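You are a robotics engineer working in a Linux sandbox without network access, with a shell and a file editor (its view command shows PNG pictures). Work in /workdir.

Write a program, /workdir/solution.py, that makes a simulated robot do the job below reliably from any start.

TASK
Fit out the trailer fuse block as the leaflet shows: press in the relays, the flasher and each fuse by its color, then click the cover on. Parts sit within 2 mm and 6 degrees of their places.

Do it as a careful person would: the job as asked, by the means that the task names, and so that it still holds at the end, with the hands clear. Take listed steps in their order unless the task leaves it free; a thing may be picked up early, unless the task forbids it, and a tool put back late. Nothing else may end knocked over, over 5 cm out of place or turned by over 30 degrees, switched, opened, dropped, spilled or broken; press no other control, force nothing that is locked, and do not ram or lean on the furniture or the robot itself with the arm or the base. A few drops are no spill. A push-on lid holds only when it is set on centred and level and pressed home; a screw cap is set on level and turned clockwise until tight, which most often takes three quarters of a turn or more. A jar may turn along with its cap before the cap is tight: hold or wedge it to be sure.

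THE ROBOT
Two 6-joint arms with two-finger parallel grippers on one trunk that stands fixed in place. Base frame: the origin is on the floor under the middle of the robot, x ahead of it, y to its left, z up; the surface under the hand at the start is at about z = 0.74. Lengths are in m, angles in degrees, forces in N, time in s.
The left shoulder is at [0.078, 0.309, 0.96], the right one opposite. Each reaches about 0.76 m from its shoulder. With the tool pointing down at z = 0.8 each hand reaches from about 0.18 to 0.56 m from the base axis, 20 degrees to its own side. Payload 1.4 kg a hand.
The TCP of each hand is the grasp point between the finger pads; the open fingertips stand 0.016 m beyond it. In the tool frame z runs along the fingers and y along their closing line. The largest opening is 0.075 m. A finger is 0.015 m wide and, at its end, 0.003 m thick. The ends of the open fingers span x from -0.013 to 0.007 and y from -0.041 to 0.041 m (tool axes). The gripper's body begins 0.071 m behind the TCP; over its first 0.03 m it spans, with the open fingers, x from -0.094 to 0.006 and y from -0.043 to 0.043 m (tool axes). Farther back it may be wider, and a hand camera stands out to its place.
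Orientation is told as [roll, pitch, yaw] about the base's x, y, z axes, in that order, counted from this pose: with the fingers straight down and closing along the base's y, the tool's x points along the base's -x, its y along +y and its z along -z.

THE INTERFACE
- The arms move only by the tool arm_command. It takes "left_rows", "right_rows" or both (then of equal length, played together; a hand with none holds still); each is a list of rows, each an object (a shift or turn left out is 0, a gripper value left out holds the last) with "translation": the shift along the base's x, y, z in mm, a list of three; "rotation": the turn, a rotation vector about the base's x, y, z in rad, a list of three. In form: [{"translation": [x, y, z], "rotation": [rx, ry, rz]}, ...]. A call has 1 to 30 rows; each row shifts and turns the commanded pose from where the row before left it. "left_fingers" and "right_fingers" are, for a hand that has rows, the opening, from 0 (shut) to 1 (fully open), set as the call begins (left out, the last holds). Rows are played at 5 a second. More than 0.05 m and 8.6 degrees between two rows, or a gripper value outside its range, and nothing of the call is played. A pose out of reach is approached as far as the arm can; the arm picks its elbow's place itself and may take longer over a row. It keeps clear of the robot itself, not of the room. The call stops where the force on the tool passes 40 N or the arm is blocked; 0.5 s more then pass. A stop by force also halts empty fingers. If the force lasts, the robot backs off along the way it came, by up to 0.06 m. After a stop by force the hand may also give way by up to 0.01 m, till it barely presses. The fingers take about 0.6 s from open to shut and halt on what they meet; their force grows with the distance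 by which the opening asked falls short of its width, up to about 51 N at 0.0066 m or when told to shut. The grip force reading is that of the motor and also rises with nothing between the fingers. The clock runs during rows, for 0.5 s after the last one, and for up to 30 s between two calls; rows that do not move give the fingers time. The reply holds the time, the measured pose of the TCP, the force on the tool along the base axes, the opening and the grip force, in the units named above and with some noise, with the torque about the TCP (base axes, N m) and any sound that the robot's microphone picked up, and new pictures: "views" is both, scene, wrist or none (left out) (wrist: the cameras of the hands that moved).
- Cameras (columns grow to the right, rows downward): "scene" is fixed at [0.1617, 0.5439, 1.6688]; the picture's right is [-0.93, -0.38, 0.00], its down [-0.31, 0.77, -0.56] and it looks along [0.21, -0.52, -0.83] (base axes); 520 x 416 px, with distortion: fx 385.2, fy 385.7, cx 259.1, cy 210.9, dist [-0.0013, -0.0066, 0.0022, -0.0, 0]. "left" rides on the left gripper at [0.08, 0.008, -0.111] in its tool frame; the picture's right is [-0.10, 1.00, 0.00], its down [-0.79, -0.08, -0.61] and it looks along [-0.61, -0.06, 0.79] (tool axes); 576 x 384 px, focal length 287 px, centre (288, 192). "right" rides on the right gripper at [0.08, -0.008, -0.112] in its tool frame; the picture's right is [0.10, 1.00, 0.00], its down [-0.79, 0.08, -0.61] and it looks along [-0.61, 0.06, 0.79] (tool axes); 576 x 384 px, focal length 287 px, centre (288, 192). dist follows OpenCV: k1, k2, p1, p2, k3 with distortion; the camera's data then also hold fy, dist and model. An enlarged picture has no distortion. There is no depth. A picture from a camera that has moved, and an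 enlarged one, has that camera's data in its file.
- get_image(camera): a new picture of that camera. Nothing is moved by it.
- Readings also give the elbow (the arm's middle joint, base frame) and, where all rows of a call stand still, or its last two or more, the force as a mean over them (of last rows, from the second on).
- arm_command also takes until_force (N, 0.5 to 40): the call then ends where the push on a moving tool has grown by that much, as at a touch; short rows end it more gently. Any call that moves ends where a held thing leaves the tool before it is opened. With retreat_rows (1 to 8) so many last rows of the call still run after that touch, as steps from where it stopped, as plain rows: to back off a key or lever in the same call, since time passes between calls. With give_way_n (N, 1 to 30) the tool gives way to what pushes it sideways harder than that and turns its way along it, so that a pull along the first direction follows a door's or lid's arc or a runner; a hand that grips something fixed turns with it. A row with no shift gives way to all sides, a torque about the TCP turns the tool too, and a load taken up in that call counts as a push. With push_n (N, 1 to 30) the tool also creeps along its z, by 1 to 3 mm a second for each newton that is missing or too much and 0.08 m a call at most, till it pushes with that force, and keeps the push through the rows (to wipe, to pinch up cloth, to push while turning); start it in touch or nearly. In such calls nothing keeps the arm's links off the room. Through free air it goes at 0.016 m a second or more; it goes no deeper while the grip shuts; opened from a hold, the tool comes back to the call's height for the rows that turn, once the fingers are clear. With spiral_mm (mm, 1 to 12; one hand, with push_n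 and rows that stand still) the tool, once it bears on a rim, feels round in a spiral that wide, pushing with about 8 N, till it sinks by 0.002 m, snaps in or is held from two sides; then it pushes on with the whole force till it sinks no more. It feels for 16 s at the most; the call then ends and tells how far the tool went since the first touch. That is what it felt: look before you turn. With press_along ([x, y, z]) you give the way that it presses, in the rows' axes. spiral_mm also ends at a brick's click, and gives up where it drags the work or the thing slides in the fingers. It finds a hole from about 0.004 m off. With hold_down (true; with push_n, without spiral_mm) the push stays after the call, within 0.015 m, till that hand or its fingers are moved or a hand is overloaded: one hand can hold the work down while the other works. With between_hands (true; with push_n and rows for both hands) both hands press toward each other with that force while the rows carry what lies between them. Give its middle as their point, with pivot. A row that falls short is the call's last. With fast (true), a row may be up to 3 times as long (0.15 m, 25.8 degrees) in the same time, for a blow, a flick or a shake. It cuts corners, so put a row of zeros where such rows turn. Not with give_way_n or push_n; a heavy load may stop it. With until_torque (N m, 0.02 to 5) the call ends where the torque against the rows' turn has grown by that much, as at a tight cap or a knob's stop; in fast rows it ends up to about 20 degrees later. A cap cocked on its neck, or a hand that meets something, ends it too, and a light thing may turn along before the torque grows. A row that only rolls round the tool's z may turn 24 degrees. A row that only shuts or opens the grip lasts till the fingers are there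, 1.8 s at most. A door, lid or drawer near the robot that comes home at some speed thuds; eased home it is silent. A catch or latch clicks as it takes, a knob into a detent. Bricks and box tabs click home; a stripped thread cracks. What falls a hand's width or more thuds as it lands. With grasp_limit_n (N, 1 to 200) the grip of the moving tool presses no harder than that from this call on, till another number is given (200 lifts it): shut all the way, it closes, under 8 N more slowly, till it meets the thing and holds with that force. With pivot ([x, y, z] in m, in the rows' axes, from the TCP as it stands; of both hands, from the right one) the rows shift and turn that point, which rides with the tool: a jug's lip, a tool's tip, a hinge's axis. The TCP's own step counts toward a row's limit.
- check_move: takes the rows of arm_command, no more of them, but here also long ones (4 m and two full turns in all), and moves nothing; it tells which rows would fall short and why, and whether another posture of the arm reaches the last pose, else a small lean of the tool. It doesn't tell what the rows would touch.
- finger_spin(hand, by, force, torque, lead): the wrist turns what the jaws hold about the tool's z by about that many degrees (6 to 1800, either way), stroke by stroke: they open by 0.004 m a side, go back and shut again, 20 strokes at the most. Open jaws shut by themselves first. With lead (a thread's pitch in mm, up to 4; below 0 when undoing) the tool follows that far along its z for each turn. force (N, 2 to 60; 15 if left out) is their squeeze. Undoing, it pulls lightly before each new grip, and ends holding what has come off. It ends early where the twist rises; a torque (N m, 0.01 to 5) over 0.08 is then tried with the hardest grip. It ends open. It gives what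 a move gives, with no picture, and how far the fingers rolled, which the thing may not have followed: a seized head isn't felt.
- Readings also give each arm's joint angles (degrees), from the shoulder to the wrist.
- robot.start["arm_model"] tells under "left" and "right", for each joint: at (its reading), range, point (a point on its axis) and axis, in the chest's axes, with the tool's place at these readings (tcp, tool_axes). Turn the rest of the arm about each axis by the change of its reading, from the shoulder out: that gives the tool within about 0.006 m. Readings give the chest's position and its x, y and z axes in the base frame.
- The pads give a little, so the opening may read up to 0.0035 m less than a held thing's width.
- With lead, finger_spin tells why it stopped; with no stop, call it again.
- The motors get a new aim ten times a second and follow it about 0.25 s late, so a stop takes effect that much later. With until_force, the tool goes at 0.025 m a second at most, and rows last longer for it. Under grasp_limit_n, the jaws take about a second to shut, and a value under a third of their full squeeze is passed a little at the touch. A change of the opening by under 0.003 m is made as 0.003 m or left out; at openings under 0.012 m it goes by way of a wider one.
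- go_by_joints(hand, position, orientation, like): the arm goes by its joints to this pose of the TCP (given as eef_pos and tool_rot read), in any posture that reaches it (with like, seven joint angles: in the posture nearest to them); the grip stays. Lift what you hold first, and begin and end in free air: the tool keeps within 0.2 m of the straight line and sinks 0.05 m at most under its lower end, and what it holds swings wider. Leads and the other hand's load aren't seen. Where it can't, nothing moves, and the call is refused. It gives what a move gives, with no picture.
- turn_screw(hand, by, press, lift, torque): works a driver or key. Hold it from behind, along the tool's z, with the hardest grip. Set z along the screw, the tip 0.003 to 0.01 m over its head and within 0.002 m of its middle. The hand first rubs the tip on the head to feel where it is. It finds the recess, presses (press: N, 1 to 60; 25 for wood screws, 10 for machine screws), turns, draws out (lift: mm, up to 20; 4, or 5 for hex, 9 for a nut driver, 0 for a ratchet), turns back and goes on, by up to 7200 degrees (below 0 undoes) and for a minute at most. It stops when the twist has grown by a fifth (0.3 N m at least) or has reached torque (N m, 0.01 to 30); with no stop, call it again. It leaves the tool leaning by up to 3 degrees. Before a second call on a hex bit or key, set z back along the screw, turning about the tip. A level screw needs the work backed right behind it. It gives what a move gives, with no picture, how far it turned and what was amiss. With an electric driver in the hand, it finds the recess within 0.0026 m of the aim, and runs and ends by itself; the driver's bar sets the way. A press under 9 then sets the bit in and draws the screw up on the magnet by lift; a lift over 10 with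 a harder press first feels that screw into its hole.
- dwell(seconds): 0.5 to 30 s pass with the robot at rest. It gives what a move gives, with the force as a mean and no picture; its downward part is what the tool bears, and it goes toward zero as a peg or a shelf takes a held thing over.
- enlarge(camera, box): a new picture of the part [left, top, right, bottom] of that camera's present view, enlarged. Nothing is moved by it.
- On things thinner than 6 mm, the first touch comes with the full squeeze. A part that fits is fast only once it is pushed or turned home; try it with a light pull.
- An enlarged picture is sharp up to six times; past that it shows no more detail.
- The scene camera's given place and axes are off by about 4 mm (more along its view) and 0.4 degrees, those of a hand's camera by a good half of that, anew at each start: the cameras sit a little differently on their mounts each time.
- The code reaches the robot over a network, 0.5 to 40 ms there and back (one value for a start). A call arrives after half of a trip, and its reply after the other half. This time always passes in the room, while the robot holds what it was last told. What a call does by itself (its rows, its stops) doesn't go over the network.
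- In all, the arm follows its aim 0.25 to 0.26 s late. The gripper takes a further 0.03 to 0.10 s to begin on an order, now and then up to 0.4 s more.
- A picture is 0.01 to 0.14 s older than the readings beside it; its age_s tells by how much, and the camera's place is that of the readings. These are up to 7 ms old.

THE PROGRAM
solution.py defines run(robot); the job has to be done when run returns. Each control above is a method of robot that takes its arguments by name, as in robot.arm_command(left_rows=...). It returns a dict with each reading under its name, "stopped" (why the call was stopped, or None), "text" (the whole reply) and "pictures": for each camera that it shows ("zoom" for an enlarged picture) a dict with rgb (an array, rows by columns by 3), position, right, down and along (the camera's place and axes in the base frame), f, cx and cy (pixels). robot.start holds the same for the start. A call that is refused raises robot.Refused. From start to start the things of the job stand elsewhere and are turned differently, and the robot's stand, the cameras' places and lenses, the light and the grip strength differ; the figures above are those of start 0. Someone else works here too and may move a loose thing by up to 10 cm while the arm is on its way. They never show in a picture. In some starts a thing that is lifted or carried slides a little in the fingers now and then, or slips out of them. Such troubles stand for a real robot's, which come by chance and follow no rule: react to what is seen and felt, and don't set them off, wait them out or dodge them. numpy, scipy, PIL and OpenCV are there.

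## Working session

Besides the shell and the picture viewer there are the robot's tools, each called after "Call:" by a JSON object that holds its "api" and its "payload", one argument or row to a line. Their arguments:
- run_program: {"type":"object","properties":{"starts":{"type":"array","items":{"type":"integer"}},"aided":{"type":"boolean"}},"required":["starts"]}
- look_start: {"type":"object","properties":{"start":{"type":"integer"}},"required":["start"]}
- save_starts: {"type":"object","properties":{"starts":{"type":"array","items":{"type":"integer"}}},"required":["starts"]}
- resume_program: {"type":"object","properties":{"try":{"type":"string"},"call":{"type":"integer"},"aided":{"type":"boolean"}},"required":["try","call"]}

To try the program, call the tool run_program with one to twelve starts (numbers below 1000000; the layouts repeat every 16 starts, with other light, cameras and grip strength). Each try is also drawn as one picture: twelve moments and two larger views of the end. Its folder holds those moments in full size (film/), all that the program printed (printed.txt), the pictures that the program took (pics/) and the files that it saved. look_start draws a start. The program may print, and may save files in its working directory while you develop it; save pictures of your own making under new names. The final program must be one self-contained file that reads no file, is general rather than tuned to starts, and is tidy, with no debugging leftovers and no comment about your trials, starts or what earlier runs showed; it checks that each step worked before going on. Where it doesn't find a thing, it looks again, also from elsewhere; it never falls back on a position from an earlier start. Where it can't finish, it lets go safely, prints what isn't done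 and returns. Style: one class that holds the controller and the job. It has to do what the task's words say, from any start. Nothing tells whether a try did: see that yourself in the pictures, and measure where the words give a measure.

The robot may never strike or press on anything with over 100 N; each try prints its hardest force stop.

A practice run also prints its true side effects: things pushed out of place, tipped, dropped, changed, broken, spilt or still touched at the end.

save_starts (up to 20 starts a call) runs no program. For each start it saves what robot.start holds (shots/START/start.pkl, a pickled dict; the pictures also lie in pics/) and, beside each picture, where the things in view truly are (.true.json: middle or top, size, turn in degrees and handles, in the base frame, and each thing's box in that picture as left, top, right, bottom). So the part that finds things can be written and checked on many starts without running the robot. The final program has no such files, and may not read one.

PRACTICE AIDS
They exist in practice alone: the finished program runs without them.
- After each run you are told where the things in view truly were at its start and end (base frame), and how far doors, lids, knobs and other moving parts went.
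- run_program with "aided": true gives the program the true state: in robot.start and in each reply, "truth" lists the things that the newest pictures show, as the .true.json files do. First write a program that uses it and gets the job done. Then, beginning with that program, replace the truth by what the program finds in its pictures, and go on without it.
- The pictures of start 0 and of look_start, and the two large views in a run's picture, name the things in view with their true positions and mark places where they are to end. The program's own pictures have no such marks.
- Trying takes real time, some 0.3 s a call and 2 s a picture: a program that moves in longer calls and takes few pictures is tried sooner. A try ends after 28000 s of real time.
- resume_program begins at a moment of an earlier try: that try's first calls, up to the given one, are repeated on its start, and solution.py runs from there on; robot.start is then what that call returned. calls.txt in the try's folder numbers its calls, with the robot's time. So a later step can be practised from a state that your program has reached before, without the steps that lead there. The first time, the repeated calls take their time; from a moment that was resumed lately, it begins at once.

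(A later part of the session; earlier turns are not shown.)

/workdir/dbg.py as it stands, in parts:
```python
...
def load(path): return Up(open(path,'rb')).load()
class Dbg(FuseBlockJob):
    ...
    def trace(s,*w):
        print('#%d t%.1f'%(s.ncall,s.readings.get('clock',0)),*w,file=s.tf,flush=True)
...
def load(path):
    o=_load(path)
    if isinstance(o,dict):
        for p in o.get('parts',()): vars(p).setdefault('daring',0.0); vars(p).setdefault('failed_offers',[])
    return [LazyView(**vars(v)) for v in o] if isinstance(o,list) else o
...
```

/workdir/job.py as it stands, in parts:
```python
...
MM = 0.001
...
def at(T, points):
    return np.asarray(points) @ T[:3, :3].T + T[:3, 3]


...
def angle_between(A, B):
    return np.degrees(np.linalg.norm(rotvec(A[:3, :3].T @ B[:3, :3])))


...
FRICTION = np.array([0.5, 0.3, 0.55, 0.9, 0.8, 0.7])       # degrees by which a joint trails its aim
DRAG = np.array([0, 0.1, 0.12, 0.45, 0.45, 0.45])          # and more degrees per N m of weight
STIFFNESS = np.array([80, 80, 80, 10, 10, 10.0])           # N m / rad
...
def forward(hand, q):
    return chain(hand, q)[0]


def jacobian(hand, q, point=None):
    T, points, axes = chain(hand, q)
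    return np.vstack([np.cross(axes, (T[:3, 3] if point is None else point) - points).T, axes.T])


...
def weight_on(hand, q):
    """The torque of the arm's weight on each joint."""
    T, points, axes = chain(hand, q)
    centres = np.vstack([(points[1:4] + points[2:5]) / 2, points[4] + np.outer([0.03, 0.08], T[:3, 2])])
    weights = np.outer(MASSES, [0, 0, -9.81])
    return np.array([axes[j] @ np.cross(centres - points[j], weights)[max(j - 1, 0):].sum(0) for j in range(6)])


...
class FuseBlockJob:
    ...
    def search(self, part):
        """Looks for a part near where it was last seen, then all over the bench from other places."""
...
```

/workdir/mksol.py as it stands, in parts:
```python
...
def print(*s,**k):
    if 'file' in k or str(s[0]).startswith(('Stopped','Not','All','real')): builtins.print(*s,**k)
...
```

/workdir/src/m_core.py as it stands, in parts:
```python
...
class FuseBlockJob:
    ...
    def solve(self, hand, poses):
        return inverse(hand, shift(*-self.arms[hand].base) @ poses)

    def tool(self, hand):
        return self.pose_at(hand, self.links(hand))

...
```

```bash
cd /workdir; export OMP_NUM_THREADS=1; cat > t55.py <<'E'
from dbg import *
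import glob,re
# aim offsets of pushes vs blocked
out=[]
for d in sorted(glob.glob('runs/03[5-8]_*')):
    V=load(d+'/views.pkl'); T=open(d+'/trace.txt').read().split('\n')
    blocked={int(l.split()[0][1:]):l for l in T if 'was blocked' in l}
    for l in T:
        m=re.match(r'#(\d+) t\S+ push (\d+) (\S+) (\[.*\])',l)
        if not m: continue
        c,F,w=int(m[1]),int(m[2]),float(m[3])
        v=[v for v in V if v.call<c and v.hand=='right'][-1]
        q=v.motors; tool=forward('right',q)
        J=jacobian('right',q,at(tool,[0,0,.04]))
        turning=np.linalg.solve(J,np.r_[0,0,0,w*tool[:3,1]])
        way=np.degrees(np.linalg.solve(J,[0,0,-MM,0,0,0]))+turning
        dq=np.degrees(-J[2]*F/STIFFNESS)+turning+np.sign(way)*(FRICTION+DRAG*abs(weight_on('right',q)))
        A=forward('right',q+dq)
        out.append((np.linalg.norm((A-tool)[:3,3])*1000,angle_between(A,tool),c in blocked,d[-3:],c,F,w,dq.round(1),q.round(0),blocked.get(c,'')[28:48]))
out.sort(key=lambda o:-o[0])
for o in out:
    if o[2] or o[0]>84: print('%.0f %.0f'%o[:2],*o[2:])
print(len(out))
E
python3 t55.py
```

```text
235 40 True 127 227 22 0.0 [ 0.  10.2  7.1 23.  -0.7  0.1] [  1.  45. 102. -19.  92.   0.] opped in row 6 (righ
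207 35 True 127 223 19 0.0 [ 0.   9.   6.3 19.6 -0.6  0.1] [  1.  45. 102. -19.  92.   0.] opped in row 5 (righ
194 40 True 127 225 19 4.0 [-0.5  9.3 -0.8 31.  -1.4  1. ] [  1.  45. 102. -19.  92.   0.] opped in row 6 (righ
179 30 True 127 221 16 0.0 [ 0.   7.8  5.5 16.3 -0.5  0.1] [  1.  45. 102. -19.  92.   0.] opped in row 5 (righ
176 29 True 121 192 16 0.0 [ 0.5  7.8  5.5 15.6  1.6  0.7] [ -6.  44.  98. -12.  85.  -4.] opped in row 5 (righ
159 25 False 127 174 16 0.0 [-0.5  8.2  5.4 11.4 -3.6 -0.5] [ 16.  54.  74.  13. 103.  12.] 
159 26 True 114 207 16 0.0 [-0.5  8.2  5.4 11.3 -4.  -1.2] [ 33.  54.  72.  17. 109.  35.] opped in row 2 (righ
157 25 True 121 143 16 0.0 [-0.5  8.   5.4 12.  -2.1 -0.7] [10. 49. 82.  9. 97.  9.] opped in row 2 (righ
154 27 False 123 276 19 0.0 [-0.5  7.5  5.5 14.3 -2.5  0.8] [  9.  31. 116.  -7.  97.   7.] 
154 26 False 114 284 19 0.0 [-0.5  8.7  5.8 10.9 -2.  -1.2] [18. 47. 82. 20. 98. 24.] 
152 14 False 125 552 22 -14.0 [  4.   -0.   23.7 -10.9   5.9   0.5] [ 28.  30. 111.   7. 103.  26.] 
152 14 True 125 519 22 -14.0 [  4.1  -0.2  23.9 -10.8   5.8   0.4] [ 29.  30. 109.  10. 104.  27.] opped in row 4 (righ
152 38 True 125 553 25 7.0 [-2.2 12.1 -4.3 29.5 -8.2 -1.1] [ 28.  30. 111.   7. 103.  26.] opped in row 4 (righ
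151 24 False 114 556 19 0.0 [-0.5  9.   5.7  9.2 -3.6 -1.2] [ 36.  54.  68.  32. 105.  40.] 
151 38 True 125 521 25 7.0 [-2.3 12.3 -4.3 29.1 -8.8 -1. ] [ 29.  30. 109.  10. 104.  27.] opped in row 7 (righ
150 24 True 127 219 13 0.0 [ 0.   6.6  4.6 13.  -0.4  0.1] [  1.  45. 102. -19.  92.   0.] opped in row 4 (righ
149 24 False 114 349 19 0.0 [-0.5  9.   5.7  8.7 -3.8 -1.2] [ 26.  56.  64.  34. 106.  42.] 
148 23 False 127 340 19 0.0 [-0.5  9.2  5.7  8.  -2.5 -0.5] [ 9. 61. 56. 37. 96.  7.] 
147 24 True 121 190 13 0.0 [ 0.5  6.6  4.7 12.4  1.4  0.7] [ -6.  44.  98. -12.  85.  -4.] opped in row 2 (righ
147 27 False 122 445 25 0.0 [-0.5  8.8  6.3 11.4 -2.7 -0.8] [ 20.  30. 110.  13.  98.  18.] 
146 25 True 112 226 16 0.0 [ 0.5  7.1  5.1 12.5  0.2  0.9] [  1.  38. 104.  -3.  92.  -1.] opped in row 4 (righ
145 25 False 114 832 19 0.0 [-0.5  8.6  5.8  9.7 -2.8 -1.1] [ 26.  46.  75.  30. 102.  31.] 
144 24 False 125 185 19 0.0 [-0.5  8.4  5.6  9.7 -4.6 -0.7] [ 31.  45.  84.  22. 107.  28.] 
144 24 False 125 414 22 0.0 [ 0.5  9.   6.   8.8 -5.6  0.5] [ 26.  42.  87.  28. 115.  49.] 
142 6 True 127 436 22 -14.0 [  1.5  -9.9  39.8 -25.3   2.4  -0.7] [10. 53. 67. 40. 94.  9.] opped in row 5 (righ
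142 24 False 113 289 22 0.0 [ 0.5  9.   5.9  8.6 -3.5  0.7] [ 24.  43.  86.  27. 107.  33.] 
141 23 False 127 1083 19 0.0 [ 0.5  8.8  5.7  8.5 -0.7  0.9] [ 9. 50. 69. 34. 96.  6.] 
140 25 False 118 353 22 0.0 [ 0.   7.8  5.8 11.8 -1.7 -0.3] [ 18.  27. 115.   8.  99.  21.] 
138 22 False 121 314 16 0.0 [-0.5  7.9  5.1  8.8 -1.3 -0.7] [ 3. 53. 71. 24. 93.  4.] 
137 24 False 122 323 22 0.0 [-0.5  8.7  5.8  8.6 -4.  -0.4] [ 19.  40.  92.  24. 108.  29.] 
135 24 False 125 547 19 0.0 [-0.5  7.3  5.4 11.1 -3.4 -1. ] [ 28.  30. 111.   7. 103.  26.] 
134 21 False 127 173 13 0.0 [-0.5  6.9  4.6  9.  -3.1 -0.5] [ 16.  54.  74.  13. 103.  12.] 
134 21 False 114 206 13 0.0 [-0.5  6.9  4.6  9.  -3.4 -1.1] [ 33.  54.  72.  17. 109.  35.] 
134 24 False 125 514 19 0.0 [-0.5  7.3  5.4 10.9 -3.8  0.5] [ 29.  30. 109.  10. 104.  27.] 
133 22 False 114 283 16 0.0 [-0.5  7.5  5.1  9.  -1.8 -1.1] [18. 47. 82. 20. 98. 24.] 
133 23 False 123 275 16 0.0 [-0.5  6.5  4.8 11.9 -2.3  0.8] [  9.  31. 116.  -7.  97.   7.] 
133 31 True 127 438 25 7.0 [ -1.   18.8 -12.8  25.   -3.1   0.8] [10. 53. 67. 40. 94.  9.] opped in row 6 (righ
132 21 False 121 142 13 0.0 [-0.5  6.7  4.6  9.5 -1.9 -0.7] [10. 49. 82.  9. 97.  9.] 
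132 9 False 122 419 22 -14.0 [  3.2  -2.6  24.9 -14.4   4.1   0.8] [ 21.  29. 111.  14. 100.  19.] 
132 24 False 120 218 19 0.0 [-0.5  6.7  5.3 12.1 -2.1  0.6] [ 10.  23. 122.   0.  96.  10.] 
131 21 False 114 555 16 0.0 [-0.5  7.8  5.   7.6 -3.1 -1.1] [ 36.  54.  68.  32. 105.  40.] 
130 20 False 114 348 16 0.0 [-0.5  7.8  5.   7.1 -3.4 -1.1] [ 26.  56.  64.  34. 106.  42.] 
129 39 True 125 550 22 11.0 [ -3.2  12.9 -10.   34.4 -10.1  -1.1] [ 28.  30. 111.   7. 103.  26.] opped in row 4 (righ
128 20 False 127 339 16 0.0 [-0.5  8.   5.   6.5 -2.2 -0.5] [ 9. 61. 56. 37. 96.  7.] 
128 38 True 125 517 22 11.0 [ -3.3  13.1 -10.1  33.9 -10.7  -1. ] [ 29.  30. 109.  10. 104.  27.] opped in row 4 (righ
128 21 False 121 680 16 0.0 [-0.5  7.2  5.   9.2 -0.5  0.8] [-8. 41. 92. 15. 88. -5.] 
128 21 False 121 859 16 0.0 [-0.5  7.5  5.1  8.3 -0.9  0.7] [ 2. 46. 76. 27. 91.  2.] 
127 15 False 125 549 19 -8.0 [ 2.5  1.5 15.5 -2.6  2.9  0.5] [ 28.  30. 111.   7. 103.  26.] 
127 21 False 125 411 19 0.0 [ 0.5  7.9  5.3  7.5 -4.7  0.5] [ 26.  42.  87.  28. 115.  49.] 
127 21 False 128 193 16 0.0 [-0.5  7.5  5.   7.9 -3.  -0.5] [ 18.  48.  80.  23. 101.  14.] 
127 15 False 125 516 19 -8.0 [ 2.6  1.4 15.6 -2.6  2.7  0.5] [ 29.  30. 109.  10. 104.  27.] 
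126 21 False 114 831 16 0.0 [-0.5  7.5  5.1  8.  -2.5 -1.1] [ 26.  46.  75.  30. 102.  31.] 
126 34 True 122 420 25 7.0 [-1.8 12.7 -5.5 25.7 -6.5 -0.7] [ 21.  29. 111.  14. 100.  19.] opped in row 4 (righ
125 21 False 113 287 19 0.0 [ 0.5  8.   5.3  7.3 -2.9  0.7] [ 24.  43.  86.  27. 107.  33.] 
125 21 False 125 184 16 0.0 [-0.5  7.3  4.9  8.  -4.  -0.7] [ 31.  45.  84.  22. 107.  28.] 
123 22 False 118 350 19 0.0 [ 0.   6.9  5.2 10.  -1.4 -0.3] [ 18.  27. 115.   8.  99.  21.] 
123 21 False 123 344 19 0.0 [-0.5  7.7  5.2  7.4 -4.7 -0.6] [ 19.  41.  93.  22. 107.  29.] 
122 20 True 112 224 13 0.0 [0.5 6.  4.4 9.9 0.3 0.8] [  1.  38. 104.  -3.  92.  -1.] opped in row 2 (righ
122 20 False 127 1082 16 0.0 [ 0.5  7.6  5.   7.  -0.4  0.8] [ 9. 50. 69. 34. 96.  6.] 
122 19 False 114 426 19 0.0 [-0.5  8.5  5.2  4.9 -0.9 -1.1] [27. 54. 65. 42. 97. 33.] 
121 19 False 127 551 16 0.0 [ 0.5  7.4  4.8  6.9 -0.9  0.8] [15. 50. 78. 26. 99. 12.] 
121 28 False 125 548 19 4.0 [-1.5  8.9 -1.9 20.5 -5.7 -1. ] [ 28.  30. 111.   7. 103.  26.] 
121 21 False 122 320 19 0.0 [-0.5  7.7  5.2  7.2 -3.4 -0.5] [ 19.  40.  92.  24. 108.  29.] 
121 19 False 127 432 19 0.0 [ 0.5  8.4  5.2  5.1 -1.6  0.8] [10. 53. 67. 40. 94.  9.] 
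121 22 False 115 214 19 0.0 [ 0.   6.7  5.1  9.8 -0.8 -0.1] [ 13.  27. 117.   6.  95.  12.] 
120 28 False 125 515 19 4.0 [-1.5  9.1 -1.9 20.2 -6.1 -0.9] [ 29.  30. 109.  10. 104.  27.] 
120 19 False 127 648 16 0.0 [ 0.5  7.5  4.8  6.3 -1.   0.8] [19. 52. 71. 31. 99. 15.] 
120 18 False 121 439 19 0.0 [0.5 8.4 5.2 4.9 0.6 0.6] [ 8. 53. 67. 40. 92.  9.] 
120 19 True 127 217 10 0.0 [ 0.   5.4  3.8  9.7 -0.3  0.1] [  1.  45. 102. -19.  92.   0.] opped in row 2 (righ
119 18 False 128 259 19 0.0 [ 0.5  8.3  5.2  4.9 -0.1  0.9] [ 1. 52. 69. 38. 92. -0.] 
118 13 False 118 352 19 -8.0 [ 2.2  0.7 15.6 -3.7  3.2  0.8] [ 18.  27. 115.   8.  99.  21.] 
118 18 False 119 168 19 0.0 [ 0.5  8.4  5.1  4.3 -1.9  0.6] [28. 55. 65. 43. 98. 27.] 
118 19 False 121 189 10 0.0 [0.5 5.4 3.9 9.2 1.3 0.7] [ -6.  44.  98. -12.  85.  -4.] 
117 19 False 128 328 16 0.0 [0.5 7.2 4.7 6.5 3.1 0.9] [  5.  48.  80.  27.  76. -32.] 
117 18 False 121 313 13 0.0 [-0.5  6.7  4.4  6.9 -1.2 -0.7] [ 3. 53. 71. 24. 93.  4.] 
116 8 False 125 494 22 -14.0 [  3.6  -5.4  28.1 -18.2   7.2   1.8] [26. 40. 88. 33. 97. 26.] 
116 19 False 125 753 19 0.0 [-0.5  7.9  5.1  5.5 -3.3 -0.7] [ 35.  46.  81.  34. 103.  34.] 
116 21 False 125 546 16 0.0 [-0.5  6.3  4.7  9.2 -3.  -0.9] [ 28.  30. 111.   7. 103.  26.] 
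116 32 False 127 435 22 11.0 [ -1.3  22.4 -23.1  32.9  -3.7   0.8] [10. 53. 67. 40. 94.  9.] 
116 21 False 122 440 19 0.0 [-0.5  6.9  5.   8.4 -2.3 -0.8] [ 20.  30. 110.  13.  98.  18.] 
115 20 False 125 513 16 0.0 [-0.5  6.3  4.8  9.  -3.3  0.5] [ 29.  30. 109.  10. 104.  27.] 
115 19 False 125 327 19 0.0 [ 0.5  7.7  5.1  5.9 -1.1  0.9] [15. 42. 87. 29. 98. 15.] 
115 19 False 112 792 19 0.0 [ 0.   8.   5.3  5.6 -1.2  0.2] [ 9. 44. 78. 37. 95.  7.] 
114 20 False 122 415 19 0.0 [ 0.   6.9  5.1  8.3 -2.1  0. ] [ 21.  29. 111.  14. 100.  19.] 
114 13 False 125 413 19 -8.0 [ 3.3  2.2 14.  -2.7  2.4  1. ] [ 26.  42.  87.  28. 115.  49.] 
114 25 False 125 412 19 4.0 [ -1.9   9.5  -1.3  14.9 -10.1  -1.1] [ 26.  42.  87.  28. 115.  49.] 
114 21 False 120 217 16 0.0 [-0.5  5.8  4.7 10.  -1.9  0.7] [ 10.  23. 122.   0.  96.  10.] 
114 18 False 112 569 19 0.0 [ 0.5  7.9  5.1  5.  -0.8  0.8] [20. 46. 80. 34. 98. 17.] 
113 21 False 126 282 19 0.0 [ 0.5  5.9  4.9 10.2 -1.3  0.8] [ 14.  18. 131.   0.  99.  11.] 
113 19 False 120 160 19 0.0 [ 0.   7.4  5.1  6.6 -1.4 -0.2] [27. 37. 96. 25. 99. 26.] 
113 17 False 127 847 19 0.0 [0.5 8.3 5.  3.2 0.3 0.8] [ 3. 56. 62. 45. 92.  1.] 
113 20 False 120 291 19 0.0 [ 0.   7.   5.   7.7 -0.2 -0. ] [ 17.  31. 107.  16.  91.   4.] 
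112 18 False 114 282 13 0.0 [-0.5  6.4  4.3  7.1 -1.6 -1. ] [18. 47. 82. 20. 98. 24.] 
112 17 False 123 234 19 0.0 [ 0.5  8.1  5.   4.  -1.2  0.9] [ 24.  51.  72.  40. 100.  21.] 
112 11 False 122 322 19 -8.0 [ 2.5  0.2 16.9 -6.4  1.4 -0.8] [ 19.  40.  92.  24. 108.  29.] 
112 28 False 125 495 25 7.0 [-2.  15.  -7.4 20.2 -5.3 -1.6] [26. 40. 88. 33. 97. 26.] 
112 17 False 127 771 19 0.0 [0.5 8.3 5.  3.2 0.  0.9] [-1. 55. 63. 45. 92. -2.] 
111 19 False 128 593 16 0.0 [0.5 6.7 4.7 7.4 0.2 0.9] [-1. 38. 98. 16. 92. -2.] 
111 25 False 113 288 19 4.0 [-1.6 10.5 -3.  16.3 -7.2  0.8] [ 24.  43.  86.  27. 107.  33.] 
111 19 False 123 274 13 0.0 [-0.5  5.5  4.1  9.4 -2.   0.8] [  9.  31. 116.  -7.  97.   7.] 
111 8 False 127 434 19 -8.0 [  1.1  -3.9  24.6 -12.8   1.5  -0.7] [10. 53. 67. 40. 94.  9.] 
111 17 False 114 554 13 0.0 [-0.5  6.6  4.3  5.9 -2.7 -1.1] [ 36.  54.  68.  32. 105.  40.] 
110 17 False 122 150 19 0.0 [ 0.5  8.1  5.   3.7 -0.8  0.8] [23. 51. 71. 41. 99. 21.] 
110 11 False 122 442 19 -8.0 [ 1.9  0.  16.1 -5.6  2.5  0.8] [ 20.  30. 110.  13.  98.  18.] 
110 18 False 125 410 16 0.0 [ 0.5  6.9  4.6  6.1 -3.8  0.5] [ 26.  42.  87.  28. 115.  49.] 
110 26 False 118 351 19 4.0 [-1.4  8.8 -2.2 19.4 -4.2 -1.2] [ 18.  27. 115.   8.  99.  21.] 
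110 17 False 114 347 13 0.0 [-0.5  6.6  4.3  5.6 -2.9 -1. ] [ 26.  56.  64.  34. 106.  42.] 
109 10 False 122 417 19 -8.0 [ 2.  -0.1 16.1 -5.5  2.   0.8] [ 21.  29. 111.  14. 100.  19.] 
109 16 False 127 338 13 0.0 [-0.5  6.8  4.3  5.1 -2.  -0.6] [ 9. 61. 56. 37. 96.  7.] 
109 17 False 113 286 16 0.0 [ 0.5  6.9  4.6  5.9 -2.3  0.7] [ 24.  43.  86.  27. 107.  33.] 
108 17 False 114 205 10 0.0 [-0.5  5.7  3.8  6.6 -2.8 -1. ] [ 33.  54.  72.  17. 109.  35.] 
108 16 False 127 172 10 0.0 [-0.5  5.7  3.8  6.7 -2.6 -0.6] [ 16.  54.  74.  13. 103.  12.] 
108 35 True 122 443 22 11.0 [ -2.5  14.2 -11.8  31.5  -6.8  -1.1] [ 20.  30. 110.  13.  98.  18.] opped in row 4 (righ
108 17 False 121 744 16 0.0 [-0.5  7.2  4.6  5.  -0.8 -0.7] [-4. 50. 74. 34. 89. -3.] 
108 18 False 121 679 13 0.0 [-0.5  6.1  4.3  7.2 -0.5  0.7] [-8. 41. 92. 15. 88. -5.] 
108 17 False 121 858 13 0.0 [-0.5  6.4  4.4  6.5 -0.9  0.7] [ 2. 46. 76. 27. 91.  2.] 
108 19 False 125 969 19 0.0 [-0.5  7.2  5.   6.2 -2.5 -0.7] [ 23.  35. 100.  23.  99.  23.] 
108 18 False 119 361 16 0.0 [-0.5  6.9  4.6  5.8 -3.5 -0.8] [ 23.  43.  88.  26. 106.  35.] 
108 17 False 127 457 16 0.0 [-0.5  7.3  4.6  4.6 -1.9 -0.6] [11. 52. 70. 36. 95.  9.] 
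107 17 False 121 357 16 0.0 [ 0.5  7.3  4.6  4.6 -1.3  0.7] [ 5. 51. 72. 35. 92.  5.] 
107 24 False 122 321 19 4.0 [-1.5 10.1 -2.9 16.4 -7.5  1.1] [ 19.  40.  92.  24. 108.  29.] 
107 15 False 114 495 16 0.0 [0.5 7.6 4.6 3.3 0.8 0.4] [30. 63. 49. 52. 98. 38.] 
107 17 False 128 192 13 0.0 [-0.5  6.3  4.2  6.2 -2.6 -0.6] [ 18.  48.  80.  23. 101.  14.] 
107 16 False 121 141 10 0.0 [-0.5  5.5  3.8  7.  -1.6 -0.7] [10. 49. 82.  9. 97.  9.] 
107 35 False 122 418 22 11.0 [ -2.6  14.1 -11.6  31.2  -7.8  -0.8] [ 21.  29. 111.  14. 100.  19.] 
107 17 False 114 830 13 0.0 [-0.5  6.4  4.4  6.3 -2.2 -1. ] [ 26.  46.  75.  30. 102.  31.] 
107 18 False 118 184 19 0.0 [ 0.   7.3  4.9  5.4 -0.5 -0.2] [25. 38. 94. 27. 97. 25.] 
106 18 False 123 343 16 0.0 [-0.5  6.7  4.5  6.  -4.1 -0.6] [ 19.  41.  93.  22. 107.  29.] 
106 16 False 121 815 16 0.0 [-0.5  7.3  4.6  4.5 -0.8 -0.7] [ 0. 51. 71. 37. 90.  0.] 
106 19 False 118 349 16 0.0 [ 0.   5.9  4.5  8.2 -1.2 -0.2] [ 18.  27. 115.   8.  99.  21.] 
106 16 False 112 183 16 0.0 [ 0.5  7.5  4.6  3.6 -0.5  0.9] [16. 58. 58. 45. 97. 13.] 
106 23 False 127 433 19 4.0 [-0.8 13.1 -6.8 16.3 -2.3  0.8] [10. 53. 67. 40. 94.  9.] 
106 16 False 114 425 16 0.0 [-0.5  7.4  4.6  4.  -0.8 -1. ] [27. 54. 65. 42. 97. 33.] 
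106 17 False 125 183 13 0.0 [-0.5  6.2  4.2  6.3 -3.4 -0.7] [ 31.  45.  84.  22. 107.  28.] 
105 18 False 125 796 19 0.0 [ 0.   6.8  4.9  6.5 -1.4  0.1] [ 14.  31. 107.  19.  97.  13.] 
105 16 False 121 547 16 0.0 [ 0.5  7.4  4.6  3.6 -1.2  0.7] [12. 56. 61. 43. 94. 12.] 
105 16 False 127 431 16 0.0 [ 0.5  7.3  4.6  4.1 -1.5  0.7] [10. 53. 67. 40. 94.  9.] 
105 17 False 122 319 16 0.0 [-0.5  6.7  4.6  5.9 -2.7 -0.5] [ 19.  40.  92.  24. 108.  29.] 
105 19 False 140 307 16 0.0 [ 0.5  5.6  4.5  8.9  1.4 -0.8] [ 25.  22. 124.   1.  88.  -0.] 
105 17 False 119 514 19 0.0 [-0.5  7.6  4.9  4.1 -0.2 -0.8] [29. 43. 85. 34. 98. 29.] 
104 16 False 121 438 16 0.0 [0.5 7.3 4.6 3.9 0.7 0.6] [ 8. 53. 67. 40. 92.  9.] 
104 18 False 115 213 16 0.0 [ 0.   5.9  4.4  8.  -0.7 -0.1] [ 13.  27. 117.   6.  95.  12.] 
103 17 False 125 490 19 0.0 [0.5 7.4 4.9 4.5 0.2 0.5] [26. 40. 88. 33. 97. 26.] 
103 16 False 127 1081 13 0.0 [ 0.5  6.5  4.3  5.5 -0.2  0.8] [ 9. 50. 69. 34. 96.  6.] 
103 18 False 125 886 19 0.0 [ 0.   7.   4.9  5.6 -1.  -0. ] [ 18.  34. 101.  24.  97.  18.] 
103 16 False 116 155 16 0.0 [ 0.5  7.1  4.6  4.3 -0.9 -0.8] [ 37.  49.  74.  37. 102.  34.] 
103 16 False 128 258 16 0.0 [0.5 7.2 4.5 3.9 0.  0.9] [ 1. 52. 69. 38. 92. -0.] 
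103 15 False 119 167 16 0.0 [ 0.5  7.3  4.5  3.4 -1.7  0.6] [28. 55. 65. 43. 98. 27.] 
103 15 False 113 153 16 0.0 [ 0.5  7.3  4.5  3.4 -0.1  0.7] [28. 55. 64. 43. 98. 25.] 
103 18 False 120 441 19 0.0 [ 0.5  6.6  4.9  6.7 -0.5  0.5] [ 28.  27. 111.  19.  99.  28.] 
102 16 False 127 550 13 0.0 [ 0.5  6.3  4.1  5.4 -0.6  0.8] [15. 50. 78. 26. 99. 12.] 
102 25 False 122 441 19 4.0 [-1.2  9.2 -2.7 17.7 -3.8 -0.9] [ 20.  30. 110.  13.  98.  18.] 
102 16 False 114 787 16 0.0 [0.5 7.2 4.5 3.9 0.8 0.4] [24. 51. 71. 39. 96. 31.] 
102 16 False 128 539 16 0.0 [-0.5  6.9  4.5  4.7 -1.9 -0.7] [20. 45. 82. 31. 97. 17.] 
101 16 False 114 708 16 0.0 [-0.5  7.   4.5  4.3 -0.9 -1. ] [20. 47. 78. 34. 96. 26.] 
101 15 False 127 647 13 0.0 [ 0.5  6.4  4.1  4.9 -0.7  0.8] [19. 52. 71. 31. 99. 15.] 
101 17 False 116 368 19 0.0 [ 0.   7.1  4.8  4.8 -1.6 -0.1] [ 35.  37.  96.  28. 101.  33.] 
101 18 False 115 384 16 0.0 [ 0.5  5.7  4.4  7.7  2.5 -0.8] [  0.  26. 118.   6.  82. -11.] 
101 16 False 125 752 16 0.0 [-0.5  6.9  4.5  4.4 -2.9 -0.7] [ 35.  46.  81.  34. 103.  34.] 
101 25 False 122 416 19 4.0 [-1.3  9.2 -2.6 17.6 -4.6 -0.7] [ 21.  29. 111.  14. 100.  19.] 
100 16 False 113 221 16 0.0 [ 0.   6.7  4.5  4.9 -0.7  0. ] [13. 43. 88. 27. 95. 12.] 
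100 15 False 127 1007 16 0.0 [-0.5  7.3  4.5  3.1 -1.5 -0.6] [ 6. 55. 65. 42. 93.  5.] 
100 17 False 122 439 16 0.0 [-0.5  6.   4.4  6.8 -2.1 -0.8] [ 20.  30. 110.  13.  98.  18.] 
100 16 False 125 326 16 0.0 [ 0.5  6.7  4.5  4.8 -0.8  0.9] [15. 42. 87. 29. 98. 15.] 
100 17 False 116 791 19 0.0 [ 0.   6.8  4.8  5.4 -2.  -0. ] [ 33.  31. 105.  24. 102.  30.] 
100 16 False 112 791 16 0.0 [ 0.   6.9  4.6  4.5 -1.   0.1] [ 9. 44. 78. 37. 95.  7.] 
100 18 False 120 741 19 0.0 [0.5 6.1 4.8 7.1 0.2 0.5] [ 18.  22. 120.  14.  95.  17.] 
99 18 False 120 650 19 0.0 [0.5 6.  4.8 7.3 0.2 0.6] [ 12.  21. 122.  13.  94.  13.] 
99 15 False 112 568 16 0.0 [ 0.5  6.9  4.5  4.1 -0.6  0.8] [20. 46. 80. 34. 98. 17.] 
99 17 False 122 414 16 0.0 [ 0.   6.   4.4  6.8 -1.8  0. ] [ 21.  29. 111.  14. 100.  19.] 
99 17 False 140 171 19 0.0 [ 0.   7.   4.8  4.7 -0.9 -0.2] [34. 35. 99. 28. 99. 34.] 
99 17 False 116 715 19 0.0 [ 0.   6.6  4.8  5.8 -1.8 -0. ] [ 28.  29. 110.  20. 100.  25.] 
99 16 False 128 327 13 0.0 [0.5 6.1 4.1 5.  2.6 0.8] [  5.  48.  80.  27.  76. -32.] 
98 16 False 112 223 10 0.0 [0.5 4.9 3.6 7.3 0.5 0.8] [  1.  38. 104.  -3.  92.  -1.] 
98 14 False 127 846 16 0.0 [0.5 7.3 4.4 2.5 0.4 0.8] [ 3. 56. 62. 45. 92.  1.] 
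98 16 False 120 159 16 0.0 [ 0.   6.4  4.5  5.4 -1.2 -0.1] [27. 37. 96. 25. 99. 26.] 
98 16 False 128 795 16 0.0 [ 0.5  6.9  4.6  4.1 -0.2  0.8] [ 9. 45. 76. 39. 95.  7.] 
98 15 False 116 564 16 0.0 [ 0.5  6.8  4.5  4.3 -0.4  0.5] [ 42.  44.  84.  33. 102.  39.] 
98 17 False 115 319 19 0.0 [0.5 6.7 4.7 5.2 1.5 0.6] [ -7.  32. 106.  21.  87.  -5.] 
98 17 False 125 545 13 0.0 [-0.5  5.3  4.   7.2 -2.6 -0.9] [ 28.  30. 111.   7. 103.  26.] 
98 15 False 123 233 16 0.0 [ 0.5  7.   4.4  3.2 -0.9  0.9] [ 24.  51.  72.  40. 100.  21.] 
97 16 False 125 687 16 0.0 [-0.5  6.7  4.4  4.4 -0.  -0.9] [30. 43. 86. 31. 99. 29.] 
97 17 False 120 290 16 0.0 [ 0.   6.1  4.4  6.3 -0.1 -0. ] [ 17.  31. 107.  16.  91.   4.] 
97 18 False 126 281 16 0.0 [ 0.5  5.1  4.3  8.4 -1.   0.8] [ 14.  18. 131.   0.  99.  11.] 
97 14 False 127 770 16 0.0 [0.5 7.2 4.4 2.5 0.1 0.9] [-1. 55. 63. 45. 92. -2.] 
97 15 False 112 520 16 0.0 [-0.5  6.7  4.4  4.1 -1.8 -0.6] [16. 44. 85. 31. 96. 13.] 
97 15 False 128 459 16 0.0 [ 0.5  6.8  4.4  4.1 -0.4  0.8] [16. 44. 84. 32. 97. 14.] 
97 17 False 125 512 13 0.0 [-0.5  5.4  4.1  7.1 -2.9  0.5] [ 29.  30. 109.  10. 104.  27.] 
97 16 False 122 509 19 0.0 [-0.5  7.2  4.7  3.5 -1.8 -0.7] [23. 40. 91. 32. 97. 22.] 
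96 16 False 116 222 16 0.0 [ 0.   6.2  4.4  5.6 -1.4 -0. ] [ 23.  34. 102.  21.  99.  20.] 
96 14 False 122 149 16 0.0 [ 0.5  7.   4.4  2.9 -0.5  0.8] [23. 51. 71. 41. 99. 21.] 
96 16 False 122 844 19 0.0 [ 0.   6.9  4.7  4.1 -1.5  0.2] [16. 35. 99. 28. 97. 15.] 
95 17 False 120 216 13 0.0 [-0.5  4.9  4.   7.9 -1.7  0.7] [ 10.  23. 122.   0.  96.  10.] 
95 13 False 112 389 16 0.0 [-0.5  7.2  4.2  0.8  4.  -0.7] [  3.  62.  52.  60.  63. -78.] 
95 16 False 113 571 19 0.0 [-0.5  6.8  4.7  4.3 -1.1 -0.7] [ 12.  34. 101.  25.  93.  10.] 
95 30 False 125 493 22 11.0 [ -2.9  17.2 -14.4  26.1  -7.3  -1.9] [26. 40. 88. 33. 97. 26.] 
95 14 False 121 312 10 0.0 [-0.5  5.5  3.7  5.  -1.1 -0.7] [ 3. 53. 71. 24. 93.  4.] 
95 15 False 128 751 16 0.0 [-0.5  6.6  4.4  4.1 -1.7 -0.6] [ 8. 42. 88. 30. 94.  6.] 
95 15 False 112 687 16 0.0 [0.5 6.6 4.4 4.2 0.4 0.8] [ 3. 42. 89. 29. 92.  1.] 
94 8 False 125 492 19 -8.0 [ 2.2 -1.6 17.8 -9.   4.3  1.3] [26. 40. 88. 33. 97. 26.] 
94 15 False 112 610 16 0.0 [ 0.   6.5  4.3  4.1 -0.7  0.2] [-1. 41. 90. 28. 92. -2.] 
94 15 False 113 478 16 0.0 [-0.5  6.8  4.4  3.2 -1.4 -0.8] [32. 47. 79. 37. 98. 31.] 
94 15 False 128 592 13 0.0 [0.5 5.6 4.  5.8 0.3 0.8] [-1. 38. 98. 16. 92. -2.] 
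94 15 False 122 216 16 0.0 [0.5 6.6 4.4 3.9 0.  0.8] [ 8. 42. 88. 30. 94.  6.] 
94 16 False 125 968 16 0.0 [-0.5  6.2  4.4  5.  -2.3 -0.7] [ 23.  35. 100.  23.  99.  23.] 
93 16 False 123 635 19 0.0 [ 0.   6.8  4.7  4.2 -1.2  0.2] [  6.  33. 102.  26.  95.   7.] 
93 16 False 116 652 19 0.0 [ 0.5  6.3  4.7  5.2 -1.9  0.7] [ 22.  26. 112.  21.  97.  20.] 
93 15 False 125 409 13 0.0 [ 0.5  5.8  4.   4.8 -2.9  0.6] [ 26.  42.  87.  28. 115.  49.] 
92 14 False 112 457 16 0.0 [ 0.5  6.7  4.3  3.4 -0.2 -0.6] [12. 45. 83. 34. 95.  9.] 
92 15 False 118 183 16 0.0 [ 0.   6.4  4.3  4.4 -0.4 -0.2] [25. 38. 94. 27. 97. 25.] 
92 14 False 113 285 13 0.0 [ 0.5  5.9  4.   4.6 -1.7  0.7] [ 24.  43.  86.  27. 107.  33.] 
92 15 False 119 718 19 0.0 [ 0.   6.9  4.6  3.2 -0.2 -0.1] [16. 37. 96. 30. 94. 17.] 
92 14 False 121 743 13 0.0 [-0.5  6.1  4.   3.8 -0.8 -0.7] [-4. 50. 74. 34. 89. -3.] 
91 14 False 127 456 13 0.0 [-0.5  6.2  4.   3.5 -1.7 -0.6] [11. 52. 70. 36. 95.  9.] 
91 16 False 126 147 19 0.0 [ 0.   6.3  4.6  4.9 -1.9  0.1] [ 23.  27. 112.  21. 100.  21.] 
91 16 False 125 795 16 0.0 [ 0.   5.9  4.3  5.3 -1.2  0. ] [ 14.  31. 107.  19.  97.  13.] 
91 15 False 119 360 13 0.0 [-0.5  5.8  3.9  4.5 -3.  -0.8] [ 23.  43.  88.  26. 106.  35.] 
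91 14 False 114 281 10 0.0 [-0.5  5.2  3.6  5.2 -1.4 -0.9] [18. 47. 82. 20. 98. 24.] 
91 14 False 121 356 13 0.0 [ 0.5  6.2  4.   3.5 -1.2  0.7] [ 5. 51. 72. 35. 92.  5.] 
91 14 False 119 513 16 0.0 [-0.5  6.6  4.3  3.3 -0.  -0.8] [29. 43. 85. 34. 98. 29.] 
91 13 False 114 494 13 0.0 [0.5 6.5 3.9 2.4 0.8 0.5] [30. 63. 49. 52. 98. 38.] 
91 14 False 113 394 16 0.0 [ 0.5  6.6  4.3  3.3 -0.   0.6] [29. 43. 85. 34. 98. 26.] 
90 14 False 114 553 10 0.0 [-0.5  5.4  3.6  4.3 -2.3 -1. ] [ 36.  54.  68.  32. 105.  40.] 
90 14 False 121 814 13 0.0 [-0.5  6.2  4.   3.4 -0.8 -0.7] [ 0. 51. 71. 37. 90.  0.] 
90 13 False 112 182 13 0.0 [ 0.5  6.4  3.9  2.7 -0.3  0.8] [16. 58. 58. 45. 97. 13.] 
90 13 False 114 424 13 0.0 [-0.5  6.3  3.9  3.  -0.8 -1. ] [27. 54. 65. 42. 97. 33.] 
90 14 False 125 489 16 0.0 [0.5 6.5 4.3 3.6 0.3 0.6] [26. 40. 88. 33. 97. 26.] 
90 15 False 123 342 13 0.0 [-0.5  5.7  3.9  4.7 -3.5 -0.6] [ 19.  41.  93.  22. 107.  29.] 
90 14 False 122 572 16 0.0 [ 0.5  6.5  4.3  3.5 -0.5  0.7] [ 28.  41.  89.  32. 100.  26.] 
90 15 False 125 885 16 0.0 [ 0.   6.1  4.3  4.5 -0.9 -0. ] [ 18.  34. 101.  24.  97.  18.] 
90 21 False 125 491 19 4.0 [-1.4 10.7 -3.8 13.4 -3.6 -1.2] [26. 40. 88. 33. 97. 26.] 
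90 13 False 114 346 10 0.0 [-0.5  5.5  3.6  4.  -2.4 -0.9] [ 26.  56.  64.  34. 106.  42.] 
90 13 False 121 546 13 0.0 [ 0.5  6.3  3.9  2.7 -1.2  0.7] [12. 56. 61. 43. 94. 12.] 
89 14 False 127 214 7 0.0 [-0.5  4.2  3.1  6.4 -1.1 -0.6] [  1.  43. 101. -17.  93.  -0.] 
89 13 False 127 430 13 0.0 [ 0.5  6.2  4.   3.1 -1.4  0.7] [10. 53. 67. 40. 94.  9.] 
89 15 False 118 348 13 0.0 [ 0.   5.   3.9  6.5 -1.  -0.2] [ 18.  27. 115.   8.  99.  21.] 
89 14 False 123 569 16 0.0 [ 0.5  6.5  4.3  3.  -1.8  0.7] [28. 43. 86. 34. 99. 27.] 
89 13 False 128 397 16 0.0 [ 0.5  6.8  4.2  2.1 -0.2  0.9] [12. 49. 76. 39. 96. 10.] 
89 15 False 123 273 10 0.0 [-0.5  4.5  3.4  6.9 -1.7  0.8] [  9.  31. 116.  -7.  97.   7.] 
89 13 False 127 337 10 0.0 [-0.5  5.6  3.6  3.6 -1.7 -0.6] [ 9. 61. 56. 37. 96.  7.] 
89 15 False 120 440 16 0.0 [ 0.5  5.7  4.3  5.5 -0.3  0.5] [ 28.  27. 111.  19.  99.  28.] 
89 14 False 122 318 13 0.0 [-0.5  5.7  3.9  4.6 -2.  -0.6] [ 19.  40.  92.  24. 108.  29.] 
89 14 False 123 469 16 0.0 [ 0.5  6.3  4.2  3.6 -0.9  0.8] [ 25.  39.  93.  29. 100.  23.] 
88 14 False 116 299 16 0.0 [0.5 6.6 4.1 1.5 6.6 0.9] [ 22.  47.  79.  47.  61. -82.] 
88 13 False 121 437 13 0.0 [0.5 6.2 3.9 3.  0.7 0.7] [ 8. 53. 67. 40. 92.  9.] 
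88 15 False 140 551 19 0.0 [-0.5  6.5  4.5  3.5  2.6 -0.7] [ 37.  32. 104.  29.  72. -50.] 
88 13 False 112 747 16 0.0 [-0.5  6.6  4.2  2.5 -1.2 -0.7] [ 7. 46. 81. 37. 92.  5.] 
88 16 False 126 212 19 0.0 [ 0.5  5.8  4.5  5.3 -0.3  0.9] [  2.  22. 121.  16.  93.   2.] 
88 14 False 116 367 16 0.0 [ 0.   6.2  4.3  3.9 -1.3 -0.1] [ 35.  37.  96.  28. 101.  33.] 
88 13 False 121 186 7 0.0 [-0.5  4.2  3.1  6.  -0.5  0.7] [-6. 43. 97. -9. 86. -4.] 
88 16 False 140 306 13 0.0 [ 0.5  4.7  3.8  7.   1.3 -0.8] [ 25.  22. 124.   1.  88.  -0.] 
88 14 False 121 857 10 0.0 [-0.5  5.3  3.6  4.7 -0.9  0.7] [ 2. 46. 76. 27. 91.  2.] 
88 13 False 128 257 13 0.0 [0.5 6.1 3.9 3.  0.2 0.8] [ 1. 52. 69. 38. 92. -0.] 
88 13 False 116 154 13 0.0 [ 0.5  6.   3.9  3.3 -0.6 -0.8] [ 37.  49.  74.  37. 102.  34.] 
87 14 False 121 678 10 0.0 [-0.5  5.   3.5  5.3 -0.6  0.7] [-8. 41. 92. 15. 88. -5.] 
87 13 False 119 166 13 0.0 [ 0.5  6.2  3.9  2.6 -1.5  0.6] [28. 55. 65. 43. 98. 27.] 
87 15 False 115 212 13 0.0 [ 0.   5.   3.8  6.3 -0.6 -0.1] [ 13.  27. 117.   6.  95.  12.] 
87 13 False 113 152 13 0.0 [0.5 6.2 3.9 2.6 0.1 0.7] [28. 55. 64. 43. 98. 25.] 
87 13 False 128 668 16 0.0 [-0.5  6.6  4.2  2.5 -1.1 -0.6] [ 3. 44. 83. 35. 91.  1.] 
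87 13 False 128 191 10 0.0 [-0.5  5.2  3.5  4.5 -2.2 -0.6] [ 18.  48.  80.  23. 101.  14.] 
87 13 False 116 480 16 0.0 [ 0.5  6.4  4.2  2.9 -0.4  0.6] [ 39.  42.  87.  35. 101.  36.] 
87 13 False 114 786 13 0.0 [0.5 6.1 3.9 2.9 0.8 0.5] [24. 51. 71. 39. 96. 31.] 
87 14 False 114 829 10 0.0 [-0.5  5.2  3.6  4.6 -1.9 -0.9] [ 26.  46.  75.  30. 102.  31.] 
86 15 False 116 790 16 0.0 [ 0.   5.9  4.2  4.4 -1.7 -0. ] [ 33.  31. 105.  24. 102.  30.] 
86 13 False 113 330 16 0.0 [ 0.   6.4  4.2  2.8 -0.5 -0.1] [25. 42. 89. 33. 96. 22.] 
86 13 False 128 538 13 0.0 [-0.5  5.9  3.9  3.6 -1.7 -0.7] [20. 45. 82. 31. 97. 17.] 
86 13 False 114 707 13 0.0 [-0.5  5.9  3.9  3.3 -0.9 -0.9] [20. 47. 78. 34. 96. 26.] 
86 14 False 119 795 16 0.0 [ 0.   6.2  4.2  3.5 -0.2 -0.1] [20. 37. 96. 29. 95. 20.] 
86 15 False 120 740 16 0.0 [0.5 5.3 4.2 5.8 0.3 0.6] [ 18.  22. 120.  14.  95.  17.] 
86 14 False 118 624 16 0.0 [0.5 5.9 4.2 4.3 0.4 0.4] [ 30.  32. 105.  24.  98.  31.] 
86 14 False 140 170 16 0.0 [ 0.   6.1  4.2  3.8 -0.7 -0.2] [34. 35. 99. 28. 99. 34.] 
86 16 False 140 624 19 0.0 [ 0.   5.2  4.5  6.1 -0.3 -0.2] [ 16.  14. 132.  11.  94.  16.] 
86 14 False 125 182 10 0.0 [-0.5  5.1  3.5  4.5 -2.8 -0.7] [ 31.  45.  84.  22. 107.  28.] 
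86 14 False 125 751 13 0.0 [-0.5  5.9  3.9  3.4 -2.5 -0.7] [ 35.  46.  81.  34. 103.  34.] 
86 15 False 120 649 16 0.0 [0.5 5.2 4.2 5.9 0.3 0.6] [ 12.  21. 122.  13.  94.  13.] 
85 15 False 115 750 19 0.0 [-0.5  5.9  4.5  4.8 -0.3 -0.7] [ -5.  23. 119.  18.  88.  -5.] 
85 15 False 116 714 16 0.0 [ 0.   5.7  4.2  4.7 -1.6 -0. ] [ 28.  29. 110.  20. 100.  25.] 
85 12 False 127 1006 13 0.0 [-0.5  6.2  3.9  2.3 -1.3 -0.6] [ 6. 55. 65. 42. 93.  5.] 
85 14 False 125 592 13 0.0 [ 0.   5.4  3.9  4.6 -1.6 -0. ] [ 27.  36.  98.  21. 102.  26.] 
85 15 False 115 595 19 0.0 [ 0.   6.1  4.5  4.2 -0.2 -0.1] [ 16.  27. 114.  21.  94.  16.] 
85 13 False 113 220 13 0.0 [ 0.   5.7  3.8  3.8 -0.6  0. ] [13. 43. 88. 27. 95. 12.] 
85 13 False 119 438 16 0.0 [-0.5  6.4  4.2  2.6 -0.5 -0.9] [23. 42. 87. 35. 94. 23.] 
85 11 False 120 486 22 0.0 [-0.5  7.8  4.7 -1.2  0.4 -0.8] [30. 44. 85. 44. 93. 30.] 
85 15 False 115 383 13 0.0 [ 0.5  4.9  3.8  6.1  2.2 -0.8] [  0.  26. 118.   6.  82. -11.] 
85 14 False 140 509 19 0.0 [0.5 6.2 4.5 3.8 0.2 0.5] [ 37.  27. 111.  26.  99.  38.] 
85 14 False 115 318 16 0.0 [0.5 5.8 4.2 4.2 1.4 0.6] [ -7.  32. 106.  21.  87.  -5.] 
84 13 False 113 709 16 0.0 [0.5 6.2 4.2 3.2 0.5 0.6] [21. 38. 94. 30. 95. 20.] 
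84 13 False 112 790 13 0.0 [ 0.   5.9  4.   3.5 -0.8  0.1] [ 9. 44. 78. 37. 95.  7.] 
84 14 False 122 438 13 0.0 [-0.5  5.1  3.8  5.3 -1.8 -0.8] [ 20.  30. 110.  13.  98.  18.] 
84 13 False 125 325 13 0.0 [ 0.5  5.7  3.9  3.7 -0.5  0.8] [15. 42. 87. 29. 98. 15.] 
84 13 False 127 1080 10 0.0 [0.5 5.3 3.6 3.9 0.  0.8] [ 9. 50. 69. 34. 96.  6.] 
84 13 False 122 508 16 0.0 [-0.5  6.3  4.2  2.8 -1.6 -0.7] [23. 40. 91. 32. 97. 22.] 
1036
```

```bash
cd /workdir; cat > t56.py <<'E'
import glob,re,numpy as np
R={}
for d in sorted(glob.glob('runs/03[5-8]_*')):
    for l in open(d+'/trace.txt'):
        m=re.search(r'seated\? (.*?) \(np.float64\((\S+)\), (\[.*\])\)',l)
        if m:
            k=m[1].split()[-1]; v=eval(m[3]); R.setdefault(k,[]).append([float(m[2])]+v)
            if np.hypot(v[3],v[4])>3.3: print(d[-3:],l.strip()[:110])
        elif 'seated?' in l: print(d[-3:],l.strip())
for k,v in R.items():
    v=np.array(v); print(k,len(v),v.mean(0).round(2),v.std(0).round(2),v[:,0].min())
E
python3 t56.py; grep -n "def between" -A6 src/a_geometry.py; grep -n "def squared_up" -A14 src/*.py; grep -n "def with_roll" -A8 src/*.py
```

```text
112 #396 t564.4 seated? flasher (np.float64(0.31), [-0.5, 1.3, 5.0, -4.5, -1.0, -3.9])
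126 #713 t854.8 seated? orange fuse None
127 #235 t294.8 seated? right relay (np.float64(0.88), [-0.3, -0.2, 1.4, 0.3, -5.7, -0.3])
relay 32 [ 0.82  0.4   0.04  0.19  0.02 -0.57  0.08] [0.09 0.28 0.18 0.34 0.38 1.18 0.39] 0.58
flasher 16 [ 0.72 -0.09  0.16  0.8  -0.29  0.26 -0.24] [0.12 0.18 0.33 1.11 1.16 0.53 0.97] 0.31
fuse 95 [ 0.75 -0.12 -0.11  0.45 -0.09 -0.36 -0.01] [0.05 0.19 0.1  0.42 0.3  0.49 0.23] 0.62
cover 16 [ 0.54 -0.08 -0.13 -0.34 -0.14  0.08  0.19] [0.08 0.62 0.21 0.27 0.31 0.35 0.22] 0.43
70:def between(A, B, t):
71-    """The pose at the fraction t of the straight way from A to B."""
72-    return pose(rot(t * rotvec(B[:3, :3] @ A[:3, :3].T)) @ A[:3, :3], A[:3, 3] + t * (B[:3, 3] - A[:3, 3]))
73-
74-
75-def yaw_of(T):
76-    return np.degrees(np.arctan2(T[1, 0], T[0, 0]))
src/g_grasp.py:82:def squared_up(shape, held):
src/g_grasp.py-83-    """A part's pose in the tool's frame once the shutting fingers have centred and aligned it."""
src/g_grasp.py-84-    closing = held[1, :3]
src/g_grasp.py-85-    across = unit(closing * [1, 1, 0] if shape is FLASHER else np.where(abs(closing) == abs(closing).max(), closing, 0))
src/g_grasp.py-86-    pinch = at(inv(held), TIP - [0, 0, 0.005])
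src/g_grasp.py-87-    pinch -= across * (across @ (pinch - (shape.corners.max(0) + shape.corners.min(0)) / 2))
src/g_grasp.py-88-    turned = rot(np.cross(held[:3, :3] @ across, [0, 1, 0])) @ held[:3, :3]
src/g_grasp.py-89-    return pose(turned, at(held, pinch) * [1, 0, 1] - turned @ pinch)
src/g_grasp.py-90-
src/g_grasp.py-91-
src/g_grasp.py-92-def twins(shape, T):
src/g_grasp.py-93-    """The poses in which a part looks and fits the same as at T."""
src/g_grasp.py-94-    return [T] if shape is RELAY else [T, T @ turn("z", 180)]
src/g_grasp.py-95-
src/g_grasp.py-96-
src/g_grasp.py:97:def with_roll(shape, doubt):
src/g_grasp.py-98-    """The round flasher may also have rolled."""
src/g_grasp.py-99-    return doubt + doubt_of(0, (0, 0, 6 * (shape is FLASHER)))
```

```bash
cd /workdir; grep -n "^FUSE\|^RELAY\|^FLASHER\|^COVER" -A3 src/d_parts.py | cut -c1-200; grep -n "^TIP\|^HOVER\|^UP\|TIP =" src/*.py; cat sol_full.py; grep -n "CHECKPOINT" runs/038_start127/trace.txt | head -5
```

```text
48:FUSE = solids([("colour", slab(14.5, 4.05, 0, 19.7, 0.6)), ("colour", slab(14.55, 4.45, 18.5, 21.65, 0.6))]
49-              + [("blade", blade(x, 0, 8.1, 12.5)) for x in (-8.15, 8.15)])
50:RELAY = solids([("black", slab(14, 14, 0, 26.1, 1.35)), ("white", slab(1.9, 11.8, 26.1, 26.6, x=-10.0)),
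51-                ("blade", blade(8, 0, 6.45, 10.9, True))]
52-               + [("blade", blade(x, y, 6.45, 10.9)) for x, y in ((-1, -8.4), (-1, 8.4), (-7, 0))])
53:FLASHER = solids([("black", drum((15.2, 0), (15.2, 3.1))), ("can", drum((15, 3.1), (15, 27), (12, 30)))]
54-                 + [("blade", blade(0, y, 6.45, 10.9)) for y in (-6, 6)])
55:COVER = solids([("glass", slab(55.5, 108.5, -13, 37)), ("black", slab(6.6, 29.8, 37, 59, 1.4))], spacing=3)
56-
57-
58-def body_of(shape):
src/g_grasp.py:4:TIP = np.array([-0.0007, 0, 0.016])         # the middle between the fingers' ends, in the tool's frame
src/g_grasp.py:5:UP = np.array([0, 0, 1.0])
src/g_grasp.py:6:HOVER = 0.045
import sys; sys.path.insert(0,'/workdir')
from dbg import *
class Full(Dbg):
    def learn_bench(s):
        s.checkpoint('cal'); super().learn_bench(); s.checkpoint('bench')
    def fit(s,p):
        if not p.seated: super().fit(p); s.checkpoint(p.name.split()[0]); 
run=main(lambda j:j.run(),Full)
28:#42 t64.3 CHECKPOINT cal
64:#96 t162.4 CHECKPOINT bench
191:#181 t244.4 CHECKPOINT left
268:#235 t294.8 CHECKPOINT right
429:#347 t421.8 CHECKPOINT flasher
```

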